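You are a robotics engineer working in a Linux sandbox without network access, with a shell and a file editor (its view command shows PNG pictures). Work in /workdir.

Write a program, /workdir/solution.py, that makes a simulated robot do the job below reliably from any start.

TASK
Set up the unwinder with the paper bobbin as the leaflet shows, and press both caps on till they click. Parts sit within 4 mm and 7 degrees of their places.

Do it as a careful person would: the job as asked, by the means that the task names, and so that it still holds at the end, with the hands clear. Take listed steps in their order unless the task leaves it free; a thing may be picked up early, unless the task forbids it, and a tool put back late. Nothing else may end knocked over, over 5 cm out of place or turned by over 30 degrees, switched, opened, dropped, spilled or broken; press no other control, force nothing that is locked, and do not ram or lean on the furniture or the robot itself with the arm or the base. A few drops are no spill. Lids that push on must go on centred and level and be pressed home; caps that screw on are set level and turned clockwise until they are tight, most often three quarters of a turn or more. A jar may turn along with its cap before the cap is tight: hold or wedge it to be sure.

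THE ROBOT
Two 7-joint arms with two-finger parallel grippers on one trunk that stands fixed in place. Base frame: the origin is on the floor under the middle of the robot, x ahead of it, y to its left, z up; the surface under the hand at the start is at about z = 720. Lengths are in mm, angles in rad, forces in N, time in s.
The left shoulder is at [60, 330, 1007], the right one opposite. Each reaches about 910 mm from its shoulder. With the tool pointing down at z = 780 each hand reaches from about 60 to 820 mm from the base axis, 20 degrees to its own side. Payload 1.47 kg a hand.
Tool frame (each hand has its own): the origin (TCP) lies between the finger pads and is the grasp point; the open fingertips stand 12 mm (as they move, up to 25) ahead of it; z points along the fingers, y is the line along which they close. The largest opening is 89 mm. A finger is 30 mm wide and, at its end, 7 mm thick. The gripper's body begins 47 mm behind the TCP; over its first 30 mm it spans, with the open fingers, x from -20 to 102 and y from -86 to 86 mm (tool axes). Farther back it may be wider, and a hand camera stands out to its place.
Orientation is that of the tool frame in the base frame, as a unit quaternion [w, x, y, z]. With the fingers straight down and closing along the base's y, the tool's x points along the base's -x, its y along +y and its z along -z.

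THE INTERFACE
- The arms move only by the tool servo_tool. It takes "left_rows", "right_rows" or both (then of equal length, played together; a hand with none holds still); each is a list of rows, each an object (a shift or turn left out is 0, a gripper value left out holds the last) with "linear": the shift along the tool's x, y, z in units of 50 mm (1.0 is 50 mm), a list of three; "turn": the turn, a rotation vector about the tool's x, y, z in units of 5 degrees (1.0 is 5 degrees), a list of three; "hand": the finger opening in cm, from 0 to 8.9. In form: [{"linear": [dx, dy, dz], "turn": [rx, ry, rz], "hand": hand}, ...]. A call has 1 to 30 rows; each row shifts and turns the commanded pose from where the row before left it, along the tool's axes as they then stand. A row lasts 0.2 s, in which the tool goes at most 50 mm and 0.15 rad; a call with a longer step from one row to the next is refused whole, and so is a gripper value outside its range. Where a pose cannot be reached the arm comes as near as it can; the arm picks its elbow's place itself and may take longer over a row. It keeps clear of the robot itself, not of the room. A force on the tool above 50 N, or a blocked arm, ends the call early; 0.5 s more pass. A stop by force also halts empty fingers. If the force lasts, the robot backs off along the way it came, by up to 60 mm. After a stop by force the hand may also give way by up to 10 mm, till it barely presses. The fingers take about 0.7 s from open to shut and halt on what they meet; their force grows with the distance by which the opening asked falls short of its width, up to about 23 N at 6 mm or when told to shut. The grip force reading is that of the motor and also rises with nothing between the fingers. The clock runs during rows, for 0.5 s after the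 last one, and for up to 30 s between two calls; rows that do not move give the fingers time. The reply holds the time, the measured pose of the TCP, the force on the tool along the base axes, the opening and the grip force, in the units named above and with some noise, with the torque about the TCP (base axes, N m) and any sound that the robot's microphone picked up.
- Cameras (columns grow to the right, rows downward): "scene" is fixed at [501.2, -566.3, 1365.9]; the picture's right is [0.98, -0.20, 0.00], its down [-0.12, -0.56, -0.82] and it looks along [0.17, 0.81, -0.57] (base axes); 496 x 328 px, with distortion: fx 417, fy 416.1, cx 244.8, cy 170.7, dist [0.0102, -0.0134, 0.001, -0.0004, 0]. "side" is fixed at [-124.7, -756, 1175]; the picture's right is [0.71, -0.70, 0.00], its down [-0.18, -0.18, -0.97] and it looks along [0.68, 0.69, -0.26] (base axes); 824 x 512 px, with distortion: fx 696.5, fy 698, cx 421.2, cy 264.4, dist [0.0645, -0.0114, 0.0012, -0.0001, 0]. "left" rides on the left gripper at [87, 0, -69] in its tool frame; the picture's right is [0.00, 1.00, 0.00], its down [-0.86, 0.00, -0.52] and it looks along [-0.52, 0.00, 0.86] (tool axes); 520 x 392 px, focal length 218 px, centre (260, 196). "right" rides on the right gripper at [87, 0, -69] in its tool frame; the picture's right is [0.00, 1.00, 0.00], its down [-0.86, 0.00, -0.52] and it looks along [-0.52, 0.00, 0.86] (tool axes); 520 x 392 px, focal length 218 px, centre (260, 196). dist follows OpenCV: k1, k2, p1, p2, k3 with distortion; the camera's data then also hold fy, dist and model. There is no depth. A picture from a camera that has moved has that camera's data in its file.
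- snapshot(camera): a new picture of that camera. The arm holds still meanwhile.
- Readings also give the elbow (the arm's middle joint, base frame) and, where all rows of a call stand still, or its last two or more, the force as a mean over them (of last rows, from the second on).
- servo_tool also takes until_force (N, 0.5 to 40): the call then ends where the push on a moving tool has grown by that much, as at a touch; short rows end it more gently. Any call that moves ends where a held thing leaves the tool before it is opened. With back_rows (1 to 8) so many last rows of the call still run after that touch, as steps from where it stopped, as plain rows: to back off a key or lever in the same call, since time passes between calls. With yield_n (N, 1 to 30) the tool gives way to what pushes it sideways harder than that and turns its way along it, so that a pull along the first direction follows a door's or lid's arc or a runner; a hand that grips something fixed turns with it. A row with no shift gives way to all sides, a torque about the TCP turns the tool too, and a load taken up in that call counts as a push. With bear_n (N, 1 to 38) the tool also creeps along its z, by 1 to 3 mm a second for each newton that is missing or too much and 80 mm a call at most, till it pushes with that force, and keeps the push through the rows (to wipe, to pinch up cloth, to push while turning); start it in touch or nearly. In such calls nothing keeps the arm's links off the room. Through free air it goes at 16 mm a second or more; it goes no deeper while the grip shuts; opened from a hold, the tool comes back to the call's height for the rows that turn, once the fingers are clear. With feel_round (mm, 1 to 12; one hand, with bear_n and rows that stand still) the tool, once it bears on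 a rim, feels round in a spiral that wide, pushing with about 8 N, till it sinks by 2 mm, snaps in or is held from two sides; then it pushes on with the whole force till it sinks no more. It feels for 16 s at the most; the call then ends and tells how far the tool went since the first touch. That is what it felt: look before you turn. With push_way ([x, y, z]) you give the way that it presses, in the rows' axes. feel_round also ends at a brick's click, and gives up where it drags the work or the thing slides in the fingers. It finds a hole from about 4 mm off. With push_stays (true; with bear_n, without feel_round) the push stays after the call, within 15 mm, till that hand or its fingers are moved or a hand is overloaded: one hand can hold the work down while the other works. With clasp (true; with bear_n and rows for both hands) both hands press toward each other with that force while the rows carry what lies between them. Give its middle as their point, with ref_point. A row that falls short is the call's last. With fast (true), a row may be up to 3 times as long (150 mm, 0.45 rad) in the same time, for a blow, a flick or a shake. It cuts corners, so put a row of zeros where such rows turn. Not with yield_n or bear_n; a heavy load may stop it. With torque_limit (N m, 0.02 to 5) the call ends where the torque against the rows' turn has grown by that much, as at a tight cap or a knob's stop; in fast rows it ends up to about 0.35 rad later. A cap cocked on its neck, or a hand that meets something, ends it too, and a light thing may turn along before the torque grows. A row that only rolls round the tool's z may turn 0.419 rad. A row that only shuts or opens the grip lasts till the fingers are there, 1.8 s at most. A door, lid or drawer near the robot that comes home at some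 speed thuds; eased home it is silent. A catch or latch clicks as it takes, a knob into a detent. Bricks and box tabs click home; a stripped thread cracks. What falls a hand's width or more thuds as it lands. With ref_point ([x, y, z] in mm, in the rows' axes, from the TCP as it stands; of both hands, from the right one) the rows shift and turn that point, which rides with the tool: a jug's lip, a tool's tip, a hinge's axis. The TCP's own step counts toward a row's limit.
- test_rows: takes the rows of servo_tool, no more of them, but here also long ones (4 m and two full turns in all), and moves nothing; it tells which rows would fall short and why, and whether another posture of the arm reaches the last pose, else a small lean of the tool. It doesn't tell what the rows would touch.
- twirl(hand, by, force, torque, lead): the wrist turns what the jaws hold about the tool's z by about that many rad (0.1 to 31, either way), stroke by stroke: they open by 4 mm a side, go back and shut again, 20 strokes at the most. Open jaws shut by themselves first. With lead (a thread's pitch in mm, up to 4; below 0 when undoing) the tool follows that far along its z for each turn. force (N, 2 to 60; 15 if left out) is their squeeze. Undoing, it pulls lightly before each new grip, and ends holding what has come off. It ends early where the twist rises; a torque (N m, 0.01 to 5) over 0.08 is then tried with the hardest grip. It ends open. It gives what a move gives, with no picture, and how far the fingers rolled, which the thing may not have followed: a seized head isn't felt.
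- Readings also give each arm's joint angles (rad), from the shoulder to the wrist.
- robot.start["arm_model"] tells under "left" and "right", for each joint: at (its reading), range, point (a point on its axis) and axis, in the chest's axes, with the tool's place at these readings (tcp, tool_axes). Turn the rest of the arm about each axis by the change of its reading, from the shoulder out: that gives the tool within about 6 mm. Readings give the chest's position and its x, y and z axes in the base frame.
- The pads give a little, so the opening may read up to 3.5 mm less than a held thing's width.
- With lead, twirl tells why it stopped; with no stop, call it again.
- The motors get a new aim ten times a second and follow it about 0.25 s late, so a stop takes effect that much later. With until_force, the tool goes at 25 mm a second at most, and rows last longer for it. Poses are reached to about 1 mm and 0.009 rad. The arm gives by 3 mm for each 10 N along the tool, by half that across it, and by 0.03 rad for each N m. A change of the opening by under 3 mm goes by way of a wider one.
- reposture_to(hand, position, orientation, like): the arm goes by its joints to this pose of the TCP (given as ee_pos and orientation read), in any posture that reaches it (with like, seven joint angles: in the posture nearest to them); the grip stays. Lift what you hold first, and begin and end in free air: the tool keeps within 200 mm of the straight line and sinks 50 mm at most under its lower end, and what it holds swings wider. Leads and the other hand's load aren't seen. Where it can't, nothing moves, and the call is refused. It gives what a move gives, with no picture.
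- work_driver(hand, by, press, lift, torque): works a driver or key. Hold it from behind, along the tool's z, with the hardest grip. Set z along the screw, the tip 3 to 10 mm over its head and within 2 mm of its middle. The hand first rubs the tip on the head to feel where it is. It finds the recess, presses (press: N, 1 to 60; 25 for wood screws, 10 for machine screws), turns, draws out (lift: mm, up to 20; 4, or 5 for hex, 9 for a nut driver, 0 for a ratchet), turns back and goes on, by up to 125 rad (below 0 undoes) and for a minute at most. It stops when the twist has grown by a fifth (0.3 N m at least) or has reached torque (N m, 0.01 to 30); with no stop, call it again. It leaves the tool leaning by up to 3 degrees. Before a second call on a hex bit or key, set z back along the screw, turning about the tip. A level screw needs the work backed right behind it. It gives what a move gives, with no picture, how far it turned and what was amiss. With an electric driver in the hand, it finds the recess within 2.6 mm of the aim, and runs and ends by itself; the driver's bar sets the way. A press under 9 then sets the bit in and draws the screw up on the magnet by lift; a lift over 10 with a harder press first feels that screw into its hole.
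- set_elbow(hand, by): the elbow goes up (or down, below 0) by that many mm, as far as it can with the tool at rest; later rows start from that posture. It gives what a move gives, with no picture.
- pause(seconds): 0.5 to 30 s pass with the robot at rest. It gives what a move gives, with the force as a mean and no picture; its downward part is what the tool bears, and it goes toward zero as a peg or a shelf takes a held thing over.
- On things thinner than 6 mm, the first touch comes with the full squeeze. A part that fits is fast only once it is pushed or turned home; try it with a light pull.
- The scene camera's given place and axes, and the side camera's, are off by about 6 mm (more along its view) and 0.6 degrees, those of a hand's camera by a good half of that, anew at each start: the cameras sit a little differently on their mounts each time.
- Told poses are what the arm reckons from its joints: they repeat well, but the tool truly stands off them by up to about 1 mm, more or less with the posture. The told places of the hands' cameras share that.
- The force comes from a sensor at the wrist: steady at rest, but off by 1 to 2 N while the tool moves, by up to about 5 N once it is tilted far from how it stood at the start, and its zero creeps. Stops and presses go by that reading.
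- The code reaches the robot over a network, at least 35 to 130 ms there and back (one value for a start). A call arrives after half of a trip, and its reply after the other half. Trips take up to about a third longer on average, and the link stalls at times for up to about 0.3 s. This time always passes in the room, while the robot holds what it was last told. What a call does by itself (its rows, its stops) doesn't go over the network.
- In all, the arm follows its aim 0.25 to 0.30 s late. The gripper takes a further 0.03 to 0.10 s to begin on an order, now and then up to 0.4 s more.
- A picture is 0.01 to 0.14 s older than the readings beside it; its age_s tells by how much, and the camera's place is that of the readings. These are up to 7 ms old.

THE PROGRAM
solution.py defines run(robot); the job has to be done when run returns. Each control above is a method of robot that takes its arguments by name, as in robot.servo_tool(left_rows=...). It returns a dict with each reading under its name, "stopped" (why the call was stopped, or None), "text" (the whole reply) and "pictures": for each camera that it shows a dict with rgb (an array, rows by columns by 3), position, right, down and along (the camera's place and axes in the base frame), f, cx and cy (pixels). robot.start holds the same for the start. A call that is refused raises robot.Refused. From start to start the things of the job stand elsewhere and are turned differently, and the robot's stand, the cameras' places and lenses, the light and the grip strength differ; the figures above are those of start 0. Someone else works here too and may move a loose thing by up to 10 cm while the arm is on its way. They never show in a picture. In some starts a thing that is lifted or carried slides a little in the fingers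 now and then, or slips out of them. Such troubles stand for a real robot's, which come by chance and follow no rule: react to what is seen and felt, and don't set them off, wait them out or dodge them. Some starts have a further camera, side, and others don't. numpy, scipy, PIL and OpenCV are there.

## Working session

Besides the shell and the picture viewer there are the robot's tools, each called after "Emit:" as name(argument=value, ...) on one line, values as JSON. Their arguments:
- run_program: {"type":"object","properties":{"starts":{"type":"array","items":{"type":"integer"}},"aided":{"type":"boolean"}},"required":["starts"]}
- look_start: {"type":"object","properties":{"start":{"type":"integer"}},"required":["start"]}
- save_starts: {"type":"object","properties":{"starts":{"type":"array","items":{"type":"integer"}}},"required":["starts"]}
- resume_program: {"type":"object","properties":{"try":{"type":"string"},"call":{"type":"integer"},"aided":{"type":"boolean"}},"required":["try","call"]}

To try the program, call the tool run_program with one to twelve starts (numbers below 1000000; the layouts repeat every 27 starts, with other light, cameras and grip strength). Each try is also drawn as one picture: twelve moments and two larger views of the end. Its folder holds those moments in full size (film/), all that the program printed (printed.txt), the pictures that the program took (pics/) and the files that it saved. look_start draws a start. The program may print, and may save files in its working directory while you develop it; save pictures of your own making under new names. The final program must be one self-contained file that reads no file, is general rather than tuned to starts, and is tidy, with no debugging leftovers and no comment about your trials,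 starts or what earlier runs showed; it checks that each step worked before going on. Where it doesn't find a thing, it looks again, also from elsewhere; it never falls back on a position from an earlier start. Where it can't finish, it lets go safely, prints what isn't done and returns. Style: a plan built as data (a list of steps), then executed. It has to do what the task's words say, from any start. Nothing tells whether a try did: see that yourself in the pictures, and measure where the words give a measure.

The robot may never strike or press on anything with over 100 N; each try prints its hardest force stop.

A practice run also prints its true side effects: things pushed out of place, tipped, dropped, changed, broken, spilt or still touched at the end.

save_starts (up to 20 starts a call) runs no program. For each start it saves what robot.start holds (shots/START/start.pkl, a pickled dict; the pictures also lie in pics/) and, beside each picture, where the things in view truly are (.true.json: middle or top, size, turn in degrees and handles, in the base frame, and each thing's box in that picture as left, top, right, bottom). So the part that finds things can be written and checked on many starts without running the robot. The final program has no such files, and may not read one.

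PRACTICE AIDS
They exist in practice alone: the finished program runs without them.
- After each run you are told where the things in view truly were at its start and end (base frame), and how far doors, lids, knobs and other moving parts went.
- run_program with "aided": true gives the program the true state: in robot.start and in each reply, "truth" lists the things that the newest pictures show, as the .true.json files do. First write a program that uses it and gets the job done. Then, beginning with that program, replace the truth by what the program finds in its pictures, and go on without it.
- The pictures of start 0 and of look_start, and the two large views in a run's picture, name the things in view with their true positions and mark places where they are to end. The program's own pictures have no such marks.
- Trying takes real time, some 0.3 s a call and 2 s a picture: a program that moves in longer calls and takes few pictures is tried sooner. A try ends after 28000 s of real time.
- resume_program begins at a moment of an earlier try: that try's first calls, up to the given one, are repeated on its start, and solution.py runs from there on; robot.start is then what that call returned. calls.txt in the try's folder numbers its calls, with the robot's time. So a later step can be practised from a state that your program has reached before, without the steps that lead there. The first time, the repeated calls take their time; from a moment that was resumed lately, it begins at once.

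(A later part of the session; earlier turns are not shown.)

```bash
cd /workdir; cat src/a_head.py src/b_things.py
```

```text
"""Sets up the paper unwinder as its leaflet shows.

The hand cameras find the stand and the parts by fitting their known outlines to the pictures.
Each part is picked from its tray, measured in the fingers and slid on to its shaft by feel.
Lengths are in mm, forces in N, angles in degrees; poses are 4 x 4 matrices.
"""
import math
from contextlib import suppress
from dataclasses import dataclass, replace
from functools import cached_property, lru_cache
from itertools import islice, product

import cv2
import numpy as np
from scipy.spatial import ConvexHull
from scipy.spatial.transform import Rotation

TABLE = 720.0
TRAY = 727.8


class Trouble(Exception):
    """A step cannot be carried on as it was begun."""


class Lost(Trouble):
    """The part is no longer in the fingers."""


class GiveUp(Exception):
    """Trying again would not help."""


# ---------------------------------------------------------------- poses and shapes

def shift(x=0.0, y=0.0, z=0.0):
    pose = np.eye(4)
    pose[:3, 3] = x, y, z
    return pose


def turn(x=0.0, y=0.0, z=0.0):
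    """The turn by a rotation vector."""
    pose = np.eye(4)
    pose[:3, :3] = cv2.Rodrigues(np.radians(np.array([x, y, z], float)))[0]
    return pose


def nudge(six):
    return shift(*six[:3]) @ turn(*six[3:6])


def standing(x, y, z, yaw, pitch=0.0):
    return shift(x, y, z) @ turn(z=yaw) @ turn(x=pitch)


def place_of(pose):
    """Where a pose is, with the yaw and the pitch of its y axis."""
    x, y, z = pose[:3, 1]
    return np.r_[pose[:3, 3], np.degrees([math.atan2(-x, y), math.atan2(z, math.hypot(x, y))])]


def aligned(pose, other):
    """The pose with the same place and y line that is turned least from the other."""
    axis = other[:3, :3].T @ pose[:3, 1]
    _, _, _, yaw, pitch = place_of(np.outer(np.r_[axis * np.sign(axis[1]), 0], np.ones(4)))
    return shift(*(pose - other)[:3, 3]) @ other @ standing(0, 0, 0, yaw, pitch)


def inverse(pose):
    return np.linalg.inv(pose)


def carry(pose, points):
    return np.asarray(points, float) @ pose[:3, :3].T + pose[:3, 3]


def turn_between(a, b):
    """The rotation vector, in a's axes, that turns a into b."""
    return Rotation.from_matrix(a[:3, :3].T @ b[:3, :3]).as_rotvec(degrees=True)


def apart(a, b):
    return float(np.linalg.norm(a[:3, 3] - b[:3, 3]))


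def between(start, goal, step):
    """Poses at most a step and 7 degrees apart on the straight line after start, up to goal."""
    spin = turn_between(start, goal)
    count = max(1, math.ceil(apart(start, goal) / step), math.ceil(np.linalg.norm(spin) / 7))
    return [shift(*(goal - start)[:3, 3] * share) @ start @ turn(*spin * share)
            for share in np.arange(1, count + 1) / count]


class Solid:
    """The convex hull of some points."""

    def __init__(self, points, shiny=False):
        self.points = np.asarray(points, float)
        self.shiny = shiny
        self.middle = self.points.mean(0)
        self.reach = np.linalg.norm(self.points - self.middle, axis=1).max()
        hull = ConvexHull(self.points)
        faces = hull.equations
        self.planes = np.unique(faces.round(5), axis=0)
        edges = np.array([(*np.delete(corners, k), i, j) for i, corners in enumerate(hull.simplices)
                          for k, j in enumerate(hull.neighbors[i])
                          if i < j and faces[i, :3] @ faces[j, :3] < 1 - 1e-7])
        self.ends = self.points[edges[:, :2]]
        self.sides = faces[edges[:, 2:]]

    def outline(self, eye):
        """The ends of the edges that make up the outline as seen from eye."""
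        facing = self.sides @ np.r_[eye, 1] > 0
        return self.ends[facing[:, 0] != facing[:, 1]]

    def hides(self, eye, points, margin):
        rays, middle = points - eye, self.middle - eye
        if not (np.linalg.norm(np.cross(rays, middle), axis=1) < (self.reach + 2) * np.linalg.norm(rays, axis=1)).any():
            return np.zeros(len(points), bool)
        slope = rays @ self.planes[:, :3].T
        share = (margin - self.planes @ np.r_[eye, 1]) / np.where(slope == 0, 1e-9, slope)
        enters = np.where(slope < 0, share, -np.inf).max(1)
        leaves = np.where(slope >= 0, share, np.inf).min(1)
        return (enters < leaves) & (enters < 1) & (leaves > 0)

    def distance(self, points):
        """About how far the points lie outside; below zero for those inside."""
        return (points @ self.planes[:, :3].T + self.planes[:, 3]).max(1)

    @cached_property
    def skin(self):
        """Points along all edges."""
        points = [np.linspace(a, b, int(np.linalg.norm(b - a) / 8) + 2) for a, b in self.ends]
        return np.unique(np.concatenate(points).round(3), axis=0)


def rod(x, z, y0, y1, radius, bevel=0.5, shiny=False):
    """A cylinder along y with bevelled ends."""
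    angles = (np.arange(48) + 0.5) * np.pi / 24
    rings = [(y0, radius - bevel), (y0 + bevel, radius), (y1 - bevel, radius), (y1, radius - bevel)]
    return Solid([(x + 1.0014 * r * np.cos(a), y, z + 1.0014 * r * np.sin(a)) for y, r in rings for a in angles],
                 shiny)


def slab(corners, y0, y1):
    return Solid([(x, y, z) for y in (y0, y1) for x, z in corners])


def box(x0, x1, y0, y1, z0, z1):
    return slab([(x0, z0), (x1, z0), (x1, z1), (x0, z1)], y0, y1)


def gap(solids, pose, obstacles):
    """About the least distance between solids at a pose and (solid, pose) obstacles; 50 if it is more."""
    least = 50.0
    for other, place in obstacles:
        across = inverse(place) @ pose
        for solid in solids:
            corners = carry(across, solid.points)
            if np.r_[corners.min(0) - other.points.max(0), other.points.min(0) - corners.max(0)].max() < least:
                least = min(least, other.distance(carry(across, solid.skin)).min(),
                            solid.distance(carry(inverse(across), other.skin)).min())
    return least


# ---------------------------------------------------------------- the things
# The stand's frame: its origin is on the table under the shoulder of the axle, y runs along the
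# shafts toward the upright, z is up. A part's frame: its middle, with y along its bore.

@dataclass(frozen=True)
class Shaft:
    x: float
    z: float
    collar_radius: float
    radius: float
    stub_radius: float
    shoulder: float     # y where the collar ends
    step: float         # y where the thin end begins
    tip: float

    def solids(self):
        return [rod(self.x, self.z, self.shoulder, 23.9, self.collar_radius, shiny=True),
                rod(self.x, self.z, self.step, self.shoulder, self.radius, shiny=True),
                rod(self.x, self.z, self.tip, self.step, self.stub_radius, shiny=True)]


AXLE = Shaft(0.0, 105.0, 12.85, 5.9, 4.3, 0.0, -74.2, -84.8)
PIN = Shaft(-92.5, 61.8, 7.8, 4.25, 2.7, -9.4, -72.2, -82.4)
STAND_BODY = [box(-115.4, 59.7, -21.1, 58.6, 0, 6.5),
              slab([(-111.5, 6.5), (50.3, 6.5), (23.5, 119.7), (14.2, 129.2), (-22.1, 129.5), (-108.7, 80.1)],
                   23.9, 33.5)]
STAND = STAND_BODY + AXLE.solids() + PIN.solids()


class Part:
    """A round part with a bore along its axis. A cap's bore is open toward +y only."""

    def __init__(self, name, colour, diameter, length, bore, bevel, cap=False):
        self.name, self.colour, self.radius, self.length = name, colour, diameter / 2, length
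        self.bore, self.cap = bore, cap
        self.solid = rod(0, 0, -length / 2, length / 2, self.radius, bevel)
        self.filling = np.array([(r * math.cos(angle), y * length, r * math.sin(angle))
                                 for r in self.radius * np.array([0.35, 0.6, 0.85]) for y in (-0.38, -0.13, 0.13, 0.38)
                                 for angle in np.arange(0, 6.2, 0.35)])

    def height(self, pitch):
        """How far its middle is above its lowest point."""
        return self.radius * math.cos(math.radians(pitch)) + self.length / 2 * abs(math.sin(math.radians(pitch)))


DISC = Part("brake disc", "grey", 47.8, 9, 13, 0.7)
FLANGE = Part("side flange", "red", 119.8, 9, 13, 0.7)
HUB = Part("wooden hub", "brown", 35.9, 45, 13, 2.0)
BOBBIN = Part("paper bobbin", "tan", 100.3, 44, 37, 0.3)
AXLE_CAP = Part("axle cap", "black", 30, 18, 9, 0.4, cap=True)
ROLLER = Part("guide roller", "white", 24.2, 62.2, 10, 0.5)
PIN_CAP = Part("pin cap", "yellow", 21, 16, 6, 0.4, cap=True)

# Colours as log(red / green), log(blue / green) and log(green), less those of the table: mean, spread.
COLOURS = {
    "green": ((0.0, 0.0, -0.05), (0.04, 0.04, 0.25)),
    "wood": ((0.48, -0.25, -0.10), (0.035, 0.035, 0.2)),
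    "blue": ((-0.25, 0.55, -0.55), (0.2, 0.17, 0.5)),
    "red": ((1.15, 0.0, -0.9), (0.22, 0.15, 0.5)),
    "grey": ((0.17, 0.18, -0.5), (0.05, 0.06, 0.3)),
    "black": ((0.18, 0.18, -0.9), (0.07, 0.08, 0.45)),
    "white": ((0.18, 0.12, 0.45), (0.05, 0.06, 0.22)),
    "tan": ((0.39, -0.20, 0.15), (0.035, 0.04, 0.2)),
    "brown": ((0.49, -0.14, -0.38), (0.05, 0.05, 0.2)),
    "yellow": ((0.31, -0.85, 0.25), (0.1, 0.28, 0.3)),
}
ALIKE = {"grey": "black", "black": "grey"}


# ---------------------------------------------------------------- the gripper, in the tool's frame

OPEN = 89.0
MOUNT = shift(87, 0, -70) @ turn(y=-31.13) @ turn(z=90)


def fingertip(width):
    """How far the fingertips stand ahead of the tool point: they swing forward as they close."""
    return math.sqrt(55 ** 2 - (width / 2 - 9) ** 2) - 30.0


@lru_cache
def fingers(width):
    tip, y = fingertip(width), width / 2
    solids = []
    for side in (-1, 1):
        link = [(y + 2, tip - 46), (y + 11, tip - 37), (y + 20, tip - 42), (y + 36, tip - 60), (11, -76), (45, -91)]
        solids += [box(-16, 16, side * y, side * (y + 7), tip - 42, tip),
                   box(-9, 9, side * (y + 6), side * (y + 11.5), tip - 45, tip - 13),
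                   Solid([(x, side * a, b) for x in (-18, 18) for a, b in link])]
    return solids


PALM = [Solid([(a * x, b * y, z) for a in (-1, 1) for b in (-1, 1)
               for x, y, z in ((22, 38, -47), (24, 52, -77), (38, 52, -110), (38, 52, -250))])]
BODY = PALM + [box(68, 106, -20, 20, -100, -52), box(-62, -30, -25, 25, -140, -90)]


def hand_points(width):
    return np.concatenate([solid.points for solid in fingers(width) + BODY])


def lowest(tool, width):
    return carry(tool, hand_points(width))[:, 2].min()


def finger_marks(width):
    """Points on clean edges of the open fingers, with the way along each edge and the way out of it."""
    y = width / 2
    edges = [((12, y, 10.0), (-12, y, 10.0), (0, -1, 1), 8),
             ((-13.8, y, 6), (-13.8, y, -16), (-1, -1, 0), 10),
             ((16.5, y + 3.2, 8.85), (16.5, y + 5.6, 8.85), (1, 0, 1), 4),
             ((16.5, y + 6.86, 6), (16.5, y + 6.86, -4), (1, 1, 0), 8)]
    marks = [np.array([point, np.subtract(b, a) / 20, np.multiply(out, 0.3)]) * (1, side, 1)
             for side in (-1, 1) for a, b, out, count in edges for point in np.linspace(a, b, count)]
    return np.array(marks).transpose(1, 0, 2)
```

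```bash
cd /workdir; cat src/c_vision.py
```

```text
# ---------------------------------------------------------------- seeing

def pixels_at(image, where, how=cv2.INTER_LINEAR):
    where = np.asarray(where, np.float32)
    return cv2.remap(image, where[..., 0], where[..., 1], how, borderMode=cv2.BORDER_REPLICATE)


class View:
    """A hand camera's picture, with the tool's pose and opening at that time."""

    def __init__(self, picture, tool, width, mount=MOUNT, table_colour=None):
        self.tool, self.width, self.mount = tool, width, mount
        self.focal = picture["f"]
        self.centre = np.array([picture["cx"], picture["cy"]]) - 0.5
        self.size = np.array(picture["rgb"].shape[1::-1])
        rgb = cv2.GaussianBlur(picture["rgb"][..., :3].astype(np.float32), (0, 0), 0.6)
        self.channels = rgb @ np.array([[0.3, 0.3, 0.3], [1, -1, 0], [0.5, 0.5, -1]], np.float32).T
        log = np.log(rgb + 6)
        self.tint = np.dstack([log[..., 0] - log[..., 1], log[..., 2] - log[..., 1], log[..., 1]])
        gripper = np.zeros(rgb.shape[:2], np.uint8)
        for solid in fingers(width) + PALM:
            corners = carry(inverse(mount), solid.skin)
            corners = self.project(corners[corners[:, 2] > 20]).round().astype(np.int32)
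            cv2.fillConvexPoly(gripper, cv2.convexHull(corners), 1)
        self.free = (1 - cv2.dilate(gripper, np.ones((5, 5), np.uint8))).astype(np.float32)
        red, blue, _ = cv2.split(self.tint)
        green = (red < -0.06) & (blue < 0) & (red + blue < -0.22) & (self.free > 0)
        enough = green.sum() > 8000 or table_colour is None
        self.table_colour = np.median(self.tint[green], axis=0) if enough else table_colour
        self.maps = {"dark": np.clip(2.2 - 0.45 * np.log(rgb.mean(2) + 10), 0, 1) * 1.5}

    @property
    def camera(self):
        return self.tool @ self.mount

    def project(self, points):
        """Pixels of points given in the camera's frame."""
        return points[..., :2] / np.maximum(points[..., 2:], 1) * self.focal + self.centre

    def inside(self, where):
        return ((where > 4) & (where < self.size - 5)).all(-1)

    def at_height(self, pixel, z):
        eye = self.camera[:3, 3]
        ray = self.camera[:3, :3] @ np.r_[(pixel - self.centre) / self.focal, 1]
        return eye + ray * (z - eye[2]) / ray[2]

    def colour(self, name):
        """For each pixel, the chance that it has that colour."""
        if name not in self.maps:
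            tint = self.tint - self.table_colour
            odds = {}
            for other, (mean, spread) in COLOURS.items():
                squares = (((tint - np.float32(mean)) / np.float32(spread)) ** 2).sum(2)
                odds[other] = (1 + squares / 5) ** -4 / np.float32(np.prod(spread) ** 0.5)
            total = sum(odds.values()) + np.float32(0.005)
            for other in COLOURS:
                self.maps[other] = odds[other] / (total - odds.get(ALIKE.get(other), 0))
        return self.maps[name]

    def edges(self, where, normals, reach, colour=None, brightness=1.0):
        """How far along each normal the edge lies, and how strong it is.

        With a colour it is where that colour ends, otherwise any change, brightness counting as told.
        """
        steps = np.arange(-reach - 1, reach + 1.01, 0.25)
        lines = where[:, None] + steps[:, None] * normals[:, None]
        along = normals[:, None, ::-1] * (1, -1)
        image = self.channels if colour is None else self.colour(colour)
        profile = sum(pixels_at(image, lines + k * along, cv2.INTER_CUBIC) for k in (-1, 0, 1)) / 3
        change, steps = profile[:, 4:] - profile[:, :-4], steps[2:-2]
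        if colour is None:
            change[..., 0] *= np.reshape(brightness, (-1, 1))
            change = np.linalg.norm(change, axis=2)
        else:
            change = 50 * np.maximum(-change, 0)
        peaks = (change[:, 1:-1] >= change[:, :-2]) & (change[:, 1:-1] > change[:, 2:])
        merit = peaks * np.sqrt(change[:, 1:-1]) * np.exp(-0.5 * (steps[1:-1] / reach) ** 2)
        best, rows = merit.argmax(1) + 1, np.arange(len(where))
        before, top, after = (change[rows, best + k] for k in (-1, 0, 1))
        between = np.clip(0.5 * (before - after) / np.minimum(before - 2 * top + after, -1e-6), -1, 1)
        return steps[best] + 0.25 * between, np.where(merit.max(1) > 0, top, 0)


def outline_points(view, solid, seen, spacing):
    """Points of a solid's outline, in its own frame, and their outward normals in the picture.

    seen is the solid's pose in the camera's frame.
    """
    ends = solid.outline(inverse(seen)[:3, 3])
    flat = view.project(carry(seen, ends))
    ways = flat[:, 1] - flat[:, 0]
    lengths = np.clip(np.linalg.norm(ways, axis=1), 1e-6, 900)
    run = np.cumsum(lengths)
    marks = np.arange(spacing / 2, run[-1] if len(run) else 0, spacing)
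    i = np.searchsorted(run, marks)
    points = ends[i, 1] + ((run[i] - marks) / lengths[i])[:, None] * (ends[i, 0] - ends[i, 1])
    normals = ways[i, ::-1] * (1, -1) / np.linalg.norm(ways[i], axis=1, keepdims=True)
    outward = flat[i, 0] - flat.mean((0, 1))
    return points, normals * np.sign((outward * normals).sum(1, keepdims=True))


class Outline:
    """Some solids in one view. seen(x) gives their pose in the camera's frame for the unknowns x."""

    def __init__(self, view, solids, colour, seen, others=()):
        self.view, self.solids, self.colour, self.seen = view, solids, colour, seen
        self.screens = [(solid, inverse(view.mount)) for solid in fingers(view.width) + PALM]
        self.screens += [(solid, inverse(view.camera) @ pose) for solid, pose in others]

    def shown(self, points, screens=()):
        """Which points, given in the camera's frame, nothing hides."""
        keep = self.view.inside(self.view.project(points))
        for solid, pose in [*self.screens, *screens]:
            back = inverse(pose)
            keep &= ~solid.hides(back[:3, 3], carry(back, points), 1.0)
        return keep

    def measure(self, x, reach):
        rough, seen, found = reach > 4, self.seen(x), []
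        for solid in self.solids:
            if rough and solid.shiny:
                continue
            points, normals = outline_points(self.view, solid, seen, 2.5)
            keep = self.shown(carry(seen, points), [(other, seen) for other in self.solids if other is not solid])
            found.append(np.c_[points, normals, np.full(len(points), 0.08 if solid.shiny else 0.5)][keep])
        found = np.concatenate(found)
        return found[:, :3], found[:, 3:5], (self.colour if rough else None), found[:, 5]


class FingerOutline:
    """The open fingers in one view. seen(x) gives the tool's pose in the camera's frame."""

    def __init__(self, view, seen):
        self.view, self.seen = view, seen

    def measure(self, x, reach):
        points, along, out = finger_marks(self.view.width)
        flat, ahead, outside = (self.view.project(carry(self.seen(x), points + d)) for d in (0, along, out))
        normals = (ahead - flat)[:, ::-1] * (1, -1)
        normals *= np.sign(((outside - flat) * normals).sum(1, keepdims=True))
        return points, normals / np.linalg.norm(normals, axis=1, keepdims=True), ("dark" if reach > 3 else None), 1.0


def fit(outlines, start, spread, reaches):
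    """Changes the unknowns until the outlines lie on the pictures' edges.

    spread tells how well each is known beforehand. Gives them with the share of points that agree.
    """
    start = np.array(start, float)
    x, pull = start.copy(), (0.6 / np.array(spread, float)) ** 2
    agreeing = []
    for reach in reaches:
        slopes, misses, strengths = [], [], []
        for outline in outlines:
            points, normals, colour, brightness = outline.measure(x, reach)
            if len(points):
                flat, *moved = (outline.view.project(carry(outline.seen(x + step), points))
                                for step in np.r_[[0 * x], 0.01 * np.eye(len(x))])
                miss, strength = outline.view.edges(flat, normals, reach, colour, brightness)
                slopes.append((((np.array(moved) - flat) * normals).sum(2) / 0.01).T)
                misses.append(miss)
                strengths.append(strength)
        if sum(map(len, misses)) < 10:
            return start, 0.0
        slope, miss, strength = map(np.concatenate, (slopes, misses, strengths))
        step = np.zeros(len(x))
        for scale in (reach, reach / 2, reach / 3, reach / 4):
            weight = np.clip(strength / 8, 0, 1) ** 2 / (1 + ((miss - slope @ step) / scale) ** 2) ** 2
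            step = np.linalg.solve(slope.T @ (weight[:, None] * slope) + np.diag(pull),
                                   slope.T @ (weight * miss) - pull * (x - start))
        x = x + step
        agreeing = (np.abs(miss - slope @ step) < 0.8) & (strength > 4)
    return x, float(np.mean(agreeing))


def attitudes(part, widest=90, pitches=(0,)):
    """The yaws and pitches to try in a search for a part."""
    fine = 5 if part.radius > 40 else 9
    return [(yaw, pitch) for pitch in pitches for yaw in
            (np.arange(-widest, widest + 1, fine) if pitch == 0 else np.arange(0, 360 if pitch < 90 else 1, 3 * fine))]


def search(view, part, level, tiles, turns):
    """Likely poses of a part whose lowest point is at a level, turned by one of the (yaw, pitch) pairs.

    tiles are the middles (x, y) of the 40 mm squares to look in.
    """
    colour = cv2.GaussianBlur(view.colour(part.colour), (0, 0), 1.0)
    soft = cv2.GaussianBlur(view.channels, (0, 0), 0.8) * np.float32([0.7, 1, 1])
    back = inverse(view.camera)
    grid = np.array([(x, y, 0) for x in np.arange(-19, 20, 2.5) for y in np.arange(-19, 20, 2.5)])
    patch = cv2.blur(colour * view.free, (7, 7))
    found = []
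    for x, y in tiles:
        probes = view.project(carry(back, grid + (x, y, level + part.radius)))[None]
        if (pixels_at(patch, probes) * view.inside(probes)).max() < 0.2:
            continue
        for yaw, pitch in turns:
            pose = standing(x, y, level + part.height(pitch), yaw, pitch)
            seen = back @ pose
            spacing = (2 * part.radius + part.length) * view.focal / max(seen[2, 3], 50) / 20
            points, normals = outline_points(view, part.solid, seen, spacing)
            flat = view.project(carry(seen, points) + (grid @ back[:3, :3].T)[:, None])
            shown = view.inside(flat) * pixels_at(view.free, flat)
            inner, core = flat - 2.5 * normals, (flat + flat.mean(1, keepdims=True)) / 2
            step = np.linalg.norm(pixels_at(soft, flat - 1.7 * normals) - pixels_at(soft, flat + 1.7 * normals), axis=2)
            merit = (2 * step / (step + 12) + np.sqrt(pixels_at(colour, core) * pixels_at(colour, inner))) / 3
            merit = (merit * shown).sum(1) / np.maximum(shown.sum(1), 0.75 * len(points))
            found.append((merit.max(), shift(*grid[merit.argmax()]) @ pose))
    poses = []
    for _, pose in sorted(found, key=lambda entry: -entry[0]):
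        if len(poses) < 10 and all(apart(pose, other) > 8 or abs(pose[:3, 1] @ other[:3, 1]) < 0.94 for other in poses):
            poses.append(pose)
    return poses


def settle(views, part, pose, others=(), free=False, reaches=(3, 3, 2, 2, 1.5)):
    """The pose of a part that best fits the views near the given one, and how well it fits, up to 1.

    Unless it is free, the part only slides and turns on its level.
    """
    def moved(x):
        return shift(*pose[:3, 3] + x[:3]) @ turn(*x[3:]) @ shift(*-pose[:3, 3]) @ pose

    outlines = [Outline(view, [part.solid], part.colour, lambda x, back=inverse(view.camera): back @ moved(x), others)
                for view in views]
    x, _ = fit(outlines, np.zeros(6), (8, 8, 4, 8, 8, 15) if free else (8, 8, 0.15, 0.01, 0.01, 15), reaches)
    qualities = sorted(support(outline, x) * filled(outline, part, x) for outline in outlines)
    return moved(x), qualities[-2:][0]


def support(outline, x):
    """How well edges bear an outline out on all of its sides, up to 1."""
    points, normals, _, _ = outline.measure(x, 2)
    if len(points) < 10:
        return 0.0
    miss, strength = outline.view.edges(outline.view.project(carry(outline.seen(x), points)), normals, 2, None, 0.7)
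    agreement = strength ** 2 / (strength ** 2 + 25) * np.exp(-0.5 * (miss / 0.8) ** 2)
    main = np.linalg.eigh(normals.T @ normals)[1].T
    weights = np.clip(np.r_[main, -main] @ normals.T - 0.6, 0, 1)
    return float(np.prod((weights @ agreement + 0.03) / (weights.sum(1) + 0.2)) ** 0.35)


def filled(outline, part, x):
    """How well the colour inside a part's outline suits the part, up to 1."""
    points = carry(outline.seen(x), part.filling)
    shown = outline.shown(points)
    if shown.mean() < 0.25:
        return 0.0
    colour = pixels_at(outline.view.colour(part.colour), outline.view.project(points[shown])[None])
    return min(1.0, float(np.sqrt(colour).mean()) / 0.7)


def locate(view, part, level, tiles, turns, others=()):
    """The distinct poses in which a part may rest on a level, with their fit, the best first."""
    found = [settle([view], part, pose, others, free=abs(pose[2, 1]) > 0.1)
             for pose in search(view, part, level, tiles, turns)]
    poses = []
    for pose, quality in sorted(found, key=lambda entry: -entry[1]):
        if all(apart(pose, other) > max(25, 0.8 * part.radius) for other, _ in poses):
            poses.append((pose, quality))
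    return poses


def pin_down(views, part, guesses, others):
    """A part's pose from several views and some guesses at it, and how well it fits, up to 1.

    A pose in which it rests level on the table or a tray is preferred to one that fits about as well.
    """
    found = [settle(views, part, guess, others, True, reaches) for guess in guesses
             for reaches in ((3, 3, 3, 2, 2, 1.5), (9, 6, 4, 3, 2, 2, 1.5))]
    pose, quality = max(found, key=lambda entry: entry[1])
    found = [(pose, 0.8 * quality)]
    for x, y, z, yaw, pitch in (place_of(pose), place_of(guesses[0])):
        pitch = 90 * round(pitch / 90)
        found += [settle(views, part, standing(x, y, level + part.height(pitch), yaw, pitch), others)
                  for level in (TRAY, TABLE) if abs(z - part.height(pitch) - level) < 6]
    return max(found, key=lambda entry: entry[1])


def round_about(pose):
    return [pose[:2, 3] + (x, y) for x in (-20, 20) for y in (-20, 20)]


def hollowness(view, part, pose):
    """How strongly a view speaks for a cap's hole being in its +y face; below zero if it speaks against."""
    eye = carry(inverse(pose), view.camera[:3, 3])
    rings = [[(share * part.radius * math.cos(angle), math.copysign(part.length / 2, eye[1]),
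               share * part.radius * math.sin(angle)) for angle in np.arange(0, 6.2, 0.4)] for share in (0.1, 0.62)]
    shades = pixels_at(view.tint, view.project(carry(inverse(view.camera) @ pose, rings)))[..., 2]
    middle, rest = np.median(shades, axis=1)
    return float((min(rest - middle, 0.3) - 0.1) * (eye[1] / np.linalg.norm(eye)) ** 3)


def silhouette(view, solid, pose):
    flat = view.project(carry(inverse(view.camera) @ pose, solid.points))
    mask = np.zeros(view.free.shape, np.uint8)
    return cv2.fillConvexPoly(mask, cv2.convexHull(np.clip(16 * flat, -1e5, 1e5).astype(np.int32)), 1, shift=4)


def stand_guess(view):
    """The stand's rough place (x, y, z, yaw) from the largest blue patch, or None."""
    blue = view.colour("blue") * view.free
    count, _, stats, middles = cv2.connectedComponentsWithStats((blue > 0.5).astype(np.uint8))
    if count < 2 or stats[1:, 4].max() < 600:
        return None
    middle = view.at_height(middles[1 + stats[1:, 4].argmax()], TABLE + 30)
    gain = (blue - 0.4) * view.free

    def merit(place):
        return gain[sum(silhouette(view, solid, standing(*place)) for solid in STAND_BODY) > 0].sum()

    def climb(place):
        for size in (8, 4, 2, 1):
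            steps = [sign * size * axis for axis in np.eye(4)[[0, 1, 3]] for sign in (-1, 1)]
            while merit(better := max((place + step for step in steps), key=merit)) > merit(place):
                place = better
        return place

    return max((climb(np.array([middle[0] + 25, middle[1] - 20, TABLE, yaw])) for yaw in (-40, 0, 40)), key=merit)


def calibrate(views, place):
    """The stand's place and the camera's true mount from several views of the stand and the fingers."""
    outlines = []
    for view in views:
        outlines.append(FingerOutline(view, lambda x: inverse(MOUNT @ nudge(x[4:]))))
        outlines.append(Outline(view, STAND, "blue", lambda x, tool=view.tool:
                                inverse(tool @ MOUNT @ nudge(x[4:])) @ standing(*x[:4])))
    x, share = fit(outlines, np.r_[place, np.zeros(6)], (30, 30, 0.4, 10, 2, 2, 3, 0.12, 0.12, 0.12),
                   (16, 16, 12, 8, 6, 4, 3, 2, 2, 2))
    return x[:4], MOUNT @ nudge(x[4:]), share


def wall_beside(view, stand):
    """The y at which the table ends on the left of the stand, or as far as it is seen."""
    ys = np.arange(stand[1, 3] + 100, stand[1, 3] + 800, 4)
    points = np.array([(x, y, TABLE) for y in ys for x in stand[0, 3] + np.arange(-120, 180, 10)])
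    flat = view.project(carry(inverse(view.camera), points)).reshape(len(ys), -1, 2)
    green = (pixels_at(view.colour("green"), flat) * view.inside(flat)).mean(1)
    return float(ys[np.cumsum(green - 0.3).argmax()])


def refit(view, part, pose, spread, starts, others=()):
    """A part's pose near the given one, tried from several nudges of it, and how well it fits, up to 1."""
    outline = Outline(view, [part.solid], part.colour, lambda x: inverse(view.camera) @ pose @ nudge(x), others)
    found = []
    for start in starts:
        x, _ = fit([outline], start, spread, (4, 4, 3, 2, 2, 1.5))
        found.append((support(outline, x) * filled(outline, part, x), x))
    quality, x = max(found, key=lambda entry: entry[0] / (1 + np.abs(entry[1]).sum() / 100))
    return pose @ nudge(x), quality


def seen_in_hand(view, part, expected, on_faces, others):
    """The pose of a held part that may have slid from the expected one, and how well it fits, up to 1."""
    if on_faces:
        slides = [(x, 0, z, 0, 0, 0) for x in range(-18, 19, 6) for z in range(-15, 6, 5)]
        return refit(view, part, expected, (3, 0.5, 3, 1, 0.01, 1), [np.zeros(6), *slides], others)
    tips, spread = ((-25, 0, 25), 0.3) if part.cap else ((-20, -10, 0, 10, 20), 4)
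    slides = [(0, y, z, tip, 0, 0) for y in (-4, 0, 4) for z in (-9, -6, -3, 0) for tip in tips]
    seen, quality = refit(view, part, expected, (0.4, 3, 3, spread, 0.01, 1), slides, others)
    # One view tells distance poorly, and a part does not slide along its level axis.
    ray, axis = (seen - view.camera)[:3, 3], expected[:3, 1]
    return shift(*-ray * ((seen - expected)[:3, 3] @ axis) / (ray @ axis)) @ seen, quality


def is_bare(view, spot, radius):
    """Whether nothing but the table is seen round a spot (x, y)."""
    points = [(r * math.cos(a), r * math.sin(a), 0) for r in np.linspace(0, radius, 6) for a in np.arange(0, 6.3, 0.2)]
    flat = view.project(carry(inverse(view.camera) @ shift(*spot, TABLE), points))[None]
    return (pixels_at(view.colour("green") * view.free, flat) * view.inside(flat) > 0.3).mean() > 0.985
```

```bash
cd /workdir; cat src/d_arm.py
```

```text
# ---------------------------------------------------------------- the arms

DOWN = turn(x=180)


def facing(tilt, yaw=0.0):
    """The tool's turn with the camera on the far side and the fingers tilted away from the robot."""
    return turn(z=yaw) @ turn(y=-tilt) @ DOWN


def looking(target, distance, tool_turn):
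    """The tool's pose with which the camera looks at a point from that far."""
    return shift(*np.subtract(target, carry(tool_turn @ MOUNT, (0, 0, distance)))) @ tool_turn


def bearing(tool):
    """The tool's turn as a tilt away from straight down (about x and y) and a twist of the wrist."""
    axis = np.cross((0, 0, -1), tool[:3, 2])
    tilt = axis * math.degrees(math.atan2(np.linalg.norm(axis), -tool[2, 2])) / max(np.linalg.norm(axis), 1e-9)
    return np.r_[tilt[:2], place_of(turn(*-tilt) @ tool @ DOWN)[3]]


def handy(tool):
    """Whether the fingers point downward and the wrist is well short of the end of its twist."""
    return tool[2, 2] < -0.4 and abs(bearing(tool)[2]) < 140


def halfway(a, b):
    """The pose between two tool poses, on the side on which the wrist can twist from one to the other."""
    x, y, twist = (bearing(a) + bearing(b)) / 2
    return shift(*(a + b)[:3, 3] / 2) @ turn(x, y) @ turn(z=twist) @ DOWN


def raised(pose, z):
    return shift(z=max(0.0, z - pose[2, 3])) @ pose


class Linkage:
    """An arm's joints, as the robot describes them."""

    def __init__(self, start, side):
        model = start["arm_model"][side]
        chest, tool = shift(*start["chest position"]), shift(*model["tcp"])
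        chest[:3, :3] = Rotation.from_matrix(np.transpose(start["chest axes"])).as_matrix()
        tool[:3, :3] = Rotation.from_matrix(np.transpose(model["tool_axes"])).as_matrix()
        self.at, self.limits, self.tool = np.array(model["at"]), np.array(model["range"]), chest @ tool
        self.points = carry(chest, model["point"])
        self.axes = np.array(model["axis"]) @ chest[:3, :3].T

    def forward(self, joints):
        """The tool's pose and how it changes with each joint."""
        pose, points, axes = np.eye(4), [], []
        for point, axis, angle in zip(self.points, self.axes, np.degrees(joints - self.at)):
            points.append(carry(pose, point))
            axes.append(pose[:3, :3] @ axis)
            pose = pose @ shift(*point) @ turn(*axis * angle) @ shift(*-point)
        tool = pose @ self.tool
        return tool, np.c_[np.cross(axes, tool[:3, 3] - points) / 300, axes].T

    def solve(self, pose):
        """Joint angles for a pose, with the elbow up, and the arm's play there: 0 if it is out of reach."""
        x, y, _ = pose[:3, 3] - self.points[0]
        joints = np.array([math.atan2(y, x) * self.axes[0, 2], 0.6, 0, 1.4, 0, 1.0, 0])
        low, high = self.limits.T
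        for count in range(60):
            tool, slopes = self.forward(joints)
            miss = np.r_[(pose - tool)[:3, 3] / 300, tool[:3, :3] @ np.radians(turn_between(tool, pose))]
            undo = slopes.T @ np.linalg.inv(slopes @ slopes.T + (1e-4 + 0.02 * miss @ miss) * np.eye(6))
            twist = joints * (0, 0, 0.5, 0, 0.25, 0, 0.1) * (count < 40)
            change = undo @ miss - (np.eye(7) - undo @ slopes) @ twist
            joints = np.clip(joints + change / max(1, np.abs(change).max() / 0.4), low, high)
            if np.abs(change).max() < 1e-3:
                break
        if np.linalg.norm(miss) > 0.005:
            return joints, 0.0
        stretch = np.linalg.svd(slopes, compute_uv=False)[-1]
        return joints, float(min(stretch / 0.2, (joints - low).min() / 0.4, (high - joints).min() / 0.4))

    def play(self, *poses):
        """The least play at some poses, up to 1."""
        least = 1.0
        for pose in poses:
            least = min(least, self.solve(pose)[1]) if least > 0 else 0.0
        return least


class Arm:
    """One arm with its gripper and camera. aim is the pose that it was last told to take."""

    def __init__(self, robot, side):
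        self.robot, self.side = robot, side
        self.linkage = Linkage(robot.start, side)
        self.mount, self.table_colour = MOUNT, None
        self.stand = None       # the stand's pose as this arm finds it
        self.clicked = False
        self.read(robot.start)
        self.aim = self.pose

    def read(self, reply):
        w, x, y, z = reply[f"{self.side}_orientation"]
        self.pose = shift(*reply[f"{self.side}_ee_pos"])
        self.pose[:3, :3] = Rotation.from_quat([x, y, z, w]).as_matrix()
        self.force = np.array(reply[f"{self.side}_ft_force"])
        self.width = reply[f"{self.side}_gripper_width"]
        self.joints = np.array(reply[f"{self.side}_joint angles"])
        self.stopped = reply["stopped"]
        self.clicked |= any(line.startswith("heard") and ("snap" in line or "click" in line)
                            for line in reply["text"].splitlines())
        log_reply(self, reply)  #dbg

    def line(self, poses, step):
        """Poses at most a step apart on straight lines from the aim through the given ones."""
        return [pose for start, goal in zip([self.aim, *poses], poses) for pose in between(start, goal, step)]

    def play(self, path, opening=None, **options):
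        """Takes one row to each pose. Tells whether the arm got through without a stop."""
        for first in range(0, len(path), 30):
            poses = [self.aim] + path[first:first + 30]
            rows = [{"linear": ((inverse(a) @ b)[:3, 3] / 50).tolist(), "turn": (turn_between(a, b) / 5).tolist()}
                    for a, b in zip(poses, poses[1:])]
            if opening is not None and first == 0:
                rows[0]["hand"] = min(opening, OPEN) / 10
            self.read(self.robot.servo_tool(**{f"{self.side}_rows": rows}, **options))
            self.aim = self.pose if self.stopped else poses[-1]
            if self.stopped:
                if "left the tool" in self.stopped:
                    raise Lost("it slipped out of the fingers")
                return False
        return True

    def move(self, *poses, step=35.0, within=4.0, opening=None):
        """Goes through free air on straight lines and comes to rest."""
        goal = poses[-1]
        for way in (poses, [goal]):
            if not self.play(self.line(way, step) + [goal] * 2, opening):
                raise Trouble(f"the {self.side} arm was {self.stopped}")
            if max(apart(self.pose, goal), 1.5 * np.linalg.norm(turn_between(self.pose, goal))) < within:
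                return
            note('not arrived', self.pose[:3, 3] - goal[:3, 3], turn_between(self.pose, goal))  #dbg
            self.aim = self.pose
        if apart(self.pose, goal) > 12:
            raise Trouble(f"the {self.side} arm did not get where it was sent")

    def overhead(self, pose, z):
        """The pose raised to that height, and drawn in toward the shoulder if it is out of reach there."""
        above = raised(pose, z)
        inward = np.r_[self.linkage.points[0, :2] - pose[:2, 3], 0]
        options = [shift(*inward * share) @ above for share in np.arange(0, 0.25, 0.025)]
        return next((option for option in options if self.linkage.play(option) > 0.5), above)

    def swing(self, pose):
        """Goes by the joints to a pose high in free air, and takes the elbow-up posture there."""
        x, y, z, w = Rotation.from_matrix(pose[:3, :3]).as_quat().tolist()
        try:
            self.read(self.robot.reposture_to(hand=self.side, position=pose[:3, 3].tolist(), orientation=[w, x, y, z],
                                              like=self.linkage.solve(pose)[0].tolist()))
        except self.robot.Refused as refusal:
            note('refused', refusal)  #dbg
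            self.move(pose)
        self.aim = self.pose if self.stopped else pose
        if self.stopped:
            raise Trouble(f"the {self.side} arm was {self.stopped}")

    def feel(self, pose, force, step=1.0):
        """Creeps toward a pose. Tells whether it met that much force on the way."""
        return not self.play(self.line([pose], step) + [pose], until_force=force)

    def along(self, distance):
        """The aim, moved along the shafts."""
        return shift(*self.stand[:3, 1] * distance) @ self.aim

    def push(self, distance, force, step):
        self.feel(self.along(distance), force, step)

    def rest(self):
        self.play([self.aim] * 3)

    def grip(self, opening):
        self.play([self.aim], opening)

    def retreat(self, distance):
        self.move(self.aim @ shift(z=-distance), step=15)

    def look(self):
        picture = self.robot.snapshot(camera=self.side)
        log_view(self, picture)  #dbg
        view = View(picture["pictures"][self.side], self.pose, self.width, self.mount, self.table_colour)
        self.table_colour = view.table_colour
        return view
```

```bash
cd /workdir; cat src/e_plan.py
```

```text
# ---------------------------------------------------------------- grips
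# A grip is given in the part's frame, with the tool coming from +z.

SIDEWAYS = turn(z=-90) @ DOWN


@dataclass(frozen=True, eq=False)
class Grip:
    pose: np.ndarray
    width: float
    tilts: tuple = (0,)     # the turns about the part's axis with which it may be picked, the best first
    slack: float = 12.0     # the fingers come that much wider
    floor: float = 4.0      # and keep that far above what the part lies on
    pitch: float = 0.0      # a part that is put down is let go at that pitch

    @property
    def on_faces(self):
        return abs(self.pose[1, 1]) > 0.9


def corner(y, z, lean, width):
    """The tool's pose astride the y axis, leaning along it, with the fingertips' leading corners at (y, z)."""
    return shift(0, y, z) @ turn(x=lean) @ SIDEWAYS @ shift(16, 0, -fingertip(width))


def by_faces(part, clear):
    """The fingers on a part's two faces, their tips that far from its axis."""
    tilts = (25, 35, 15, 45, 5, 55, -5, -15, -25, -35)
    return [Grip(shift(z=clear + fingertip(part.length)) @ DOWN, part.length, tilts, slack=20)]


def by_rim(part, inset):
    """The fingers across a part's diameter, that far back from the face that goes on first."""
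    grips = []
    for lean, tilt in sorted(product((0, 5, 10, 15, 20, 25), (0, 8, 15, 25)), key=lambda pair: pair[0] + 1.5 * pair[1]):
        dip = 32 * math.sin(math.radians(lean))
        depth = min(10.0, part.radius - 5 - dip - (part.radius + 13) * math.sin(math.radians(tilt)))
        if depth + dip * min(part.length / 64, 0.5) >= 2.5:
            pose = corner(part.length / 2 - inset, -depth, lean, 2 * part.radius)
            grips.append(Grip(pose, 2 * part.radius, tuple(dict.fromkeys((tilt, -tilt)))))
    return grips


def for_moving(part):
    """Grips from all sides that serve to stand a part on its rim elsewhere."""
    if part.radius > 40:
        return by_faces(part, part.radius - 30)
    grips = []
    for tilt, quarter in product((0, 20, 35, 50), range(4)):
        width = 2 * part.radius if quarter % 2 else part.length
        bite = (part.radius - 4) / (math.sin(math.radians(tilt)) + math.cos(math.radians(tilt)))
        pose = turn(z=90 * quarter) @ facing(tilt) @ shift(max(0, 16 - bite), 0, min(bite, 12) - fingertip(width))
        grips.append(Grip(pose, width, floor=2.0))
    return grips


def for_raising(part):
    """Grips that serve to turn a part that lies on its +y face on to its rim.

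    A wide part is taken by its wall, with a finger's corner in the bore.
    """
    all_round, grips = tuple(range(0, 360, 20)), []
    if part.radius > 40:
        depth = 0.27 * part.bore
        inner = math.sqrt(part.bore ** 2 / 4 - depth ** 2)
        width = part.radius - inner
        for side in (1, -1):
            pose = shift(x=side * ((part.radius + inner) / 2 + 1)) @ corner(depth - part.length / 2, 0, 45, width)
            grips.append(Grip(pose, width, all_round, slack=0.45 * part.bore, floor=1.0))
        return grips
    for lean, pitch in ((45, 0), (55, 0)) if part.length < part.radius else ((55, 20), (45, 15)):
        back, down = 32 * math.cos(math.radians(lean)), 32 * math.sin(math.radians(lean))
        z = down - part.radius + (2.5 - (1 + back) * math.sin(math.radians(pitch))) / math.cos(math.radians(pitch))
        pose = corner(part.length / 2 - 1, z, lean, 2 * part.radius)
        grips.append(Grip(pose, 2 * part.radius, all_round, floor=-1.0, pitch=-pitch))
    return grips


# ---------------------------------------------------------------- the plan

@dataclass(frozen=True, eq=False)
class Step:
    """Puts a part on a shaft. seat is the y, in the stand's frame, where its leading face belongs."""
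    part: Part
    shaft: Shaft
    seat: float
    grips: list
    side: str               # the arm of choice, and the side of the stand where the part waits
    short: float = 0.0      # the fingers must let go that far before the seat, and push it home

    def place(self, face):
        """The part's pose in the stand's frame with its leading face at that y."""
        return shift(self.shaft.x, face - self.part.length / 2, self.shaft.z)


PLAN = [
    Step(DISC, AXLE, 0.0, by_faces(DISC, 9.0), "left", short=16.0),
    Step(FLANGE, AXLE, -9.0, by_faces(FLANGE, 28.0), "left"),
    Step(HUB, AXLE, -18.0, by_rim(HUB, 8.0), "right"),
    Step(BOBBIN, AXLE, -18.0, by_faces(BOBBIN, 23.0), "right", short=17.0),
    Step(FLANGE, AXLE, -63.0, by_faces(FLANGE, 52.0), "left"),
    Step(AXLE_CAP, AXLE, -74.2, by_rim(AXLE_CAP, 3.0), "right"),
    Step(ROLLER, PIN, -9.4, by_rim(ROLLER, 15.0), "left"),
    Step(PIN_CAP, PIN, -72.2, by_rim(PIN_CAP, 2.0), "right"),
]
BEFORE_TIP = 7.0
HOVER = 70.0


# ---------------------------------------------------------------- finding a way

@dataclass(eq=False)
class Loose:
    """A part that is not yet put on. Unless it is known, the pose is only where it last was."""
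    part: Part
    pose: np.ndarray
    known: bool = True

    @property
    def flat(self):
        return abs(self.pose[2, 1]) > 0.7

    @property
    def floor(self):
        return min(TRAY, carry(self.pose, self.part.solid.points)[:, 2].min())


@dataclass
class Way:
    """How one arm picks a part and where it takes it: on to its shaft, or to a spot on the table."""
    arm: Arm
    thing: Loose
    place: np.ndarray       # the part's pose, turned as the grip needs it
    grip: Grip
    roll: float = 0.0       # its turn about the shaft
    spot: np.ndarray = None

    @property
    def tool(self):
        return self.place @ self.grip.pose

    @property
    def opening(self):
        return self.grip.width + self.grip.slack


def upright(part, pose):
    """The pose in which a part comes to stand on its rim on the table."""
    x, y, _, yaw, _ = place_of(pose)
    return standing(x, y, TABLE + part.radius, yaw)


def choose(options):
    """Of (play, option) pairs, the first with full play, else the one with the most."""
    best = (0.0, None)
    for entry in options:
        best = max(best, entry, key=lambda entry: entry[0])
        if best[0] >= 1:
            break
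    return best if best[0] > 0.2 else (0.0, None)


class Bench:
    """What is known to stand on the bench, and the planning round it."""

    def __init__(self, stand, wall):
        self.stand, self.wall = stand, wall
        self.mounted = []       # the steps that are done
        self.loose = []
        self.tried = []         # the tool's poses at earlier picks

    def fixed(self):
        return ([(solid, self.stand) for solid in STAND]
                + [(step.part.solid, self.stand @ step.place(step.seat)) for step in self.mounted])

    def lying(self, *but):
        return [(thing.part.solid, thing.pose) for thing in self.loose if thing.known and thing not in but]

    def obstacles(self, *but):
        return self.fixed() + self.lying(*but)

    def is_vacant(self, part, pose):
        """Whether a part could be there, rather than it being something that is known already."""
        return all(solid.distance(carry(inverse(place) @ pose, part.filling)).min() > -2 for solid, place in self.obstacles())

    def in_sight(self, part, pose, eye):
        points = carry(pose, part.filling)
        hidden = [solid.hides(carry(inverse(place), eye), carry(inverse(place), points), 0)
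                  for solid, place in self.obstacles() if apart(place, pose) > 8]
        return np.any(hidden, axis=0).mean() < 0.4

    def is_open(self, arm, tool, obstacles, opening=OPEN):
        """Whether the empty hand can come down to a pose with room to spare."""
        return (lowest(tool, opening) > TABLE + 50 and arm.linkage.play(tool) > 0.5
                and all(self.room(shift(z=z) @ tool, opening, obstacles) > 20 for z in (0, 50, 100)))

    def room(self, tool, opening, obstacles):
        """How far the hand keeps from the obstacles and from the wall."""
        solids = fingers(opening) + BODY
        reach = max(carry(tool, hand_points(opening))[:, 1].max(), carry(tool, (0, 0, -250))[1] + 80)
        return min(gap(solids, tool, obstacles), self.wall - 15 - reach)

    def pick_play(self, way):
        """The arm's play at a pick, up to 1; 0 if the hand has no room there."""
        tool, obstacles = way.tool, self.obstacles(way.thing)
        hover = tool @ shift(z=-HOVER)
        if not handy(tool) or lowest(tool, way.opening) < way.thing.floor + way.grip.floor:
            return 0.0
        if any(self.room(pose, way.opening, obstacles) < 3 for pose in (tool, tool @ shift(z=-35), hover)):
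            return 0.0
        if self.lift(way.thing.part, inverse(way.grip.pose), tool, way.grip.width, obstacles) is None:
            return 0.0
        tried = sum(apart(tool, other) < 6 and np.linalg.norm(turn_between(tool, other)) < 6 for other in self.tried)
        return way.arm.linkage.play(tool, hover) * 0.6 ** tried

    def picks(self, arm, thing, grip, either_end=True):
        """The best way to pick a part with a grip, with its play."""
        ends = [standing(*place_of(thing.pose @ turn(z=half))) for half in (0, 180)[:1 + either_end]]
        ends.sort(key=lambda pose: pose[2, 1] if thing.flat else -pose[1, 1])
        ways = [Way(arm, thing, end @ turn(y=-tilt), grip) for end in ends for tilt in grip.tilts]
        return choose((self.pick_play(way), way) for way in ways)

    def put_play(self, way, step, obstacles):
        """The arm's play along the shaft; 0 if the hand or the part has no room there."""
        first, last = (self.stand @ step.place(face) for face in (step.shaft.tip - BEFORE_TIP, step.seat - step.short))
        hold = turn(y=-way.roll) @ way.grip.pose
        tools, opening = [first @ hold, last @ hold, last @ hold @ shift(z=-30)], way.grip.width + 6
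        if (gap([step.part.solid], first, obstacles) < 5
                or any(self.room(tool, opening, obstacles) < 5 for tool in tools)
                or any(self.room(tool, opening, self.fixed()) < 1 for tool in tools)):
            return 0.0
        return way.arm.linkage.play(*tools[:2])

    def direct(self, arms, step, thing):
        """A way to take a part straight to its shaft, or None."""
        def options():
            for arm, grip in product(sorted(arms, key=lambda arm: arm.side != step.side), step.grips):
                play, way = self.picks(arm, thing, grip, not step.part.cap)
                if way is not None:
                    puts = [replace(way, roll=roll) for roll in (25, 35, 15, 45, 55, 65, 75)]
                    later, way = choose((self.put_play(put, step, self.lying(thing)), put) for put in puts)
                    yield min(play, later), way

        return choose(options())[1]

    def would_serve(self, arms, step, thing, moved, pose):
        """Whether a thing would have a direct way if it, or another one, were moved to a pose."""
        before, moved.pose = moved.pose, pose
        way = self.direct(arms, step, thing)
        moved.pose = before
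        return way is not None

    def picks_to_move(self, arms, thing):
        grips = for_raising(thing.part) if thing.flat else for_moving(thing.part)
        picks = [self.picks(arm, thing, grip) for grip in grips for arm in arms]
        return [way for _, way in sorted(picks, key=lambda entry: -entry[0])[:6] if way is not None]

    def puts(self, way, spots):
        """The ways to go on from a pick to one of the spots (x, y)."""
        part, obstacles = way.thing.part, self.obstacles(way.thing)
        rolls = (25, 0) if way.grip.on_faces and part.radius > 40 else (0,)
        for (x, y), yaw, roll in product(spots, (0, 180, -30, 150, 30, 210, -60, 120, 60, 240, -90, 90), rolls):
            spot = standing(x, y, TABLE + part.height(way.grip.pitch), yaw, way.grip.pitch) @ turn(y=-roll)
            tool = spot @ way.grip.pose
            if (handy(tool) and lowest(tool, way.opening) > TABLE + 1 and gap([part.solid], spot, obstacles) > 20
                    and all(self.room(pose, way.opening, obstacles) > 20 for pose in (tool, tool @ shift(z=-70)))
                    and way.arm.linkage.play(tool, shift(z=80) @ tool) > 0.6):
                yield replace(way, spot=spot)

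    def aside(self, picks, spots, serves):
        """A way to stand a part on its rim at one of the spots such that serves(its pose there) holds, or None."""
        return next((way for pick in picks for way in islice(self.puts(pick, spots), 0, 30, 3)
                     if serves(upright(way.thing.part, way.spot))), None)

    def lift(self, part, held, tool, width, obstacles):
        """The way out for a part at a pick: straight up if that is free, else first back along the fingers."""
        least = min(2.0, gap([part.solid], tool @ held, obstacles) - 2)
        back = -tool[:3, 2] * (1, 1, 0.3)
        for distance in (0, 30, 60, 90):
            out = shift(*back * distance / np.linalg.norm(back)) @ tool
            if all(gap([part.solid], pose @ held, obstacles) > least and self.room(pose, width, obstacles) > 2
                   for pose in between(tool, out, 20) + between(out, shift(z=120) @ out, 20)):
                return out
        return None

    def route(self, arm, part, held, start, goal):
        """The corners of the lowest way between two tool poses on which the hand and its part keep clear."""
        obstacles = self.obstacles()

        def at(tool, underside):
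            bottom = min(carry(tool @ held, part.solid.points)[:, 2].min(), lowest(tool, arm.width))
            return arm.overhead(tool, tool[2, 3] + underside - bottom)

        def clear(tool):
            margin = min(15, 3 + min(apart(tool, start), apart(tool, goal)) / 4)
            return min(gap([part.solid], tool @ held, obstacles), self.room(tool, arm.width, obstacles)) > margin

        for underside in np.arange(TRAY + 45, TRAY + 200, 12):
            corners = [at(tool, underside) for tool in (start, halfway(start, goal), goal)]
            if all(clear(tool) for a, b in zip(corners, corners[1:]) for tool in between(a, b, 20)):
                break
        return corners
```

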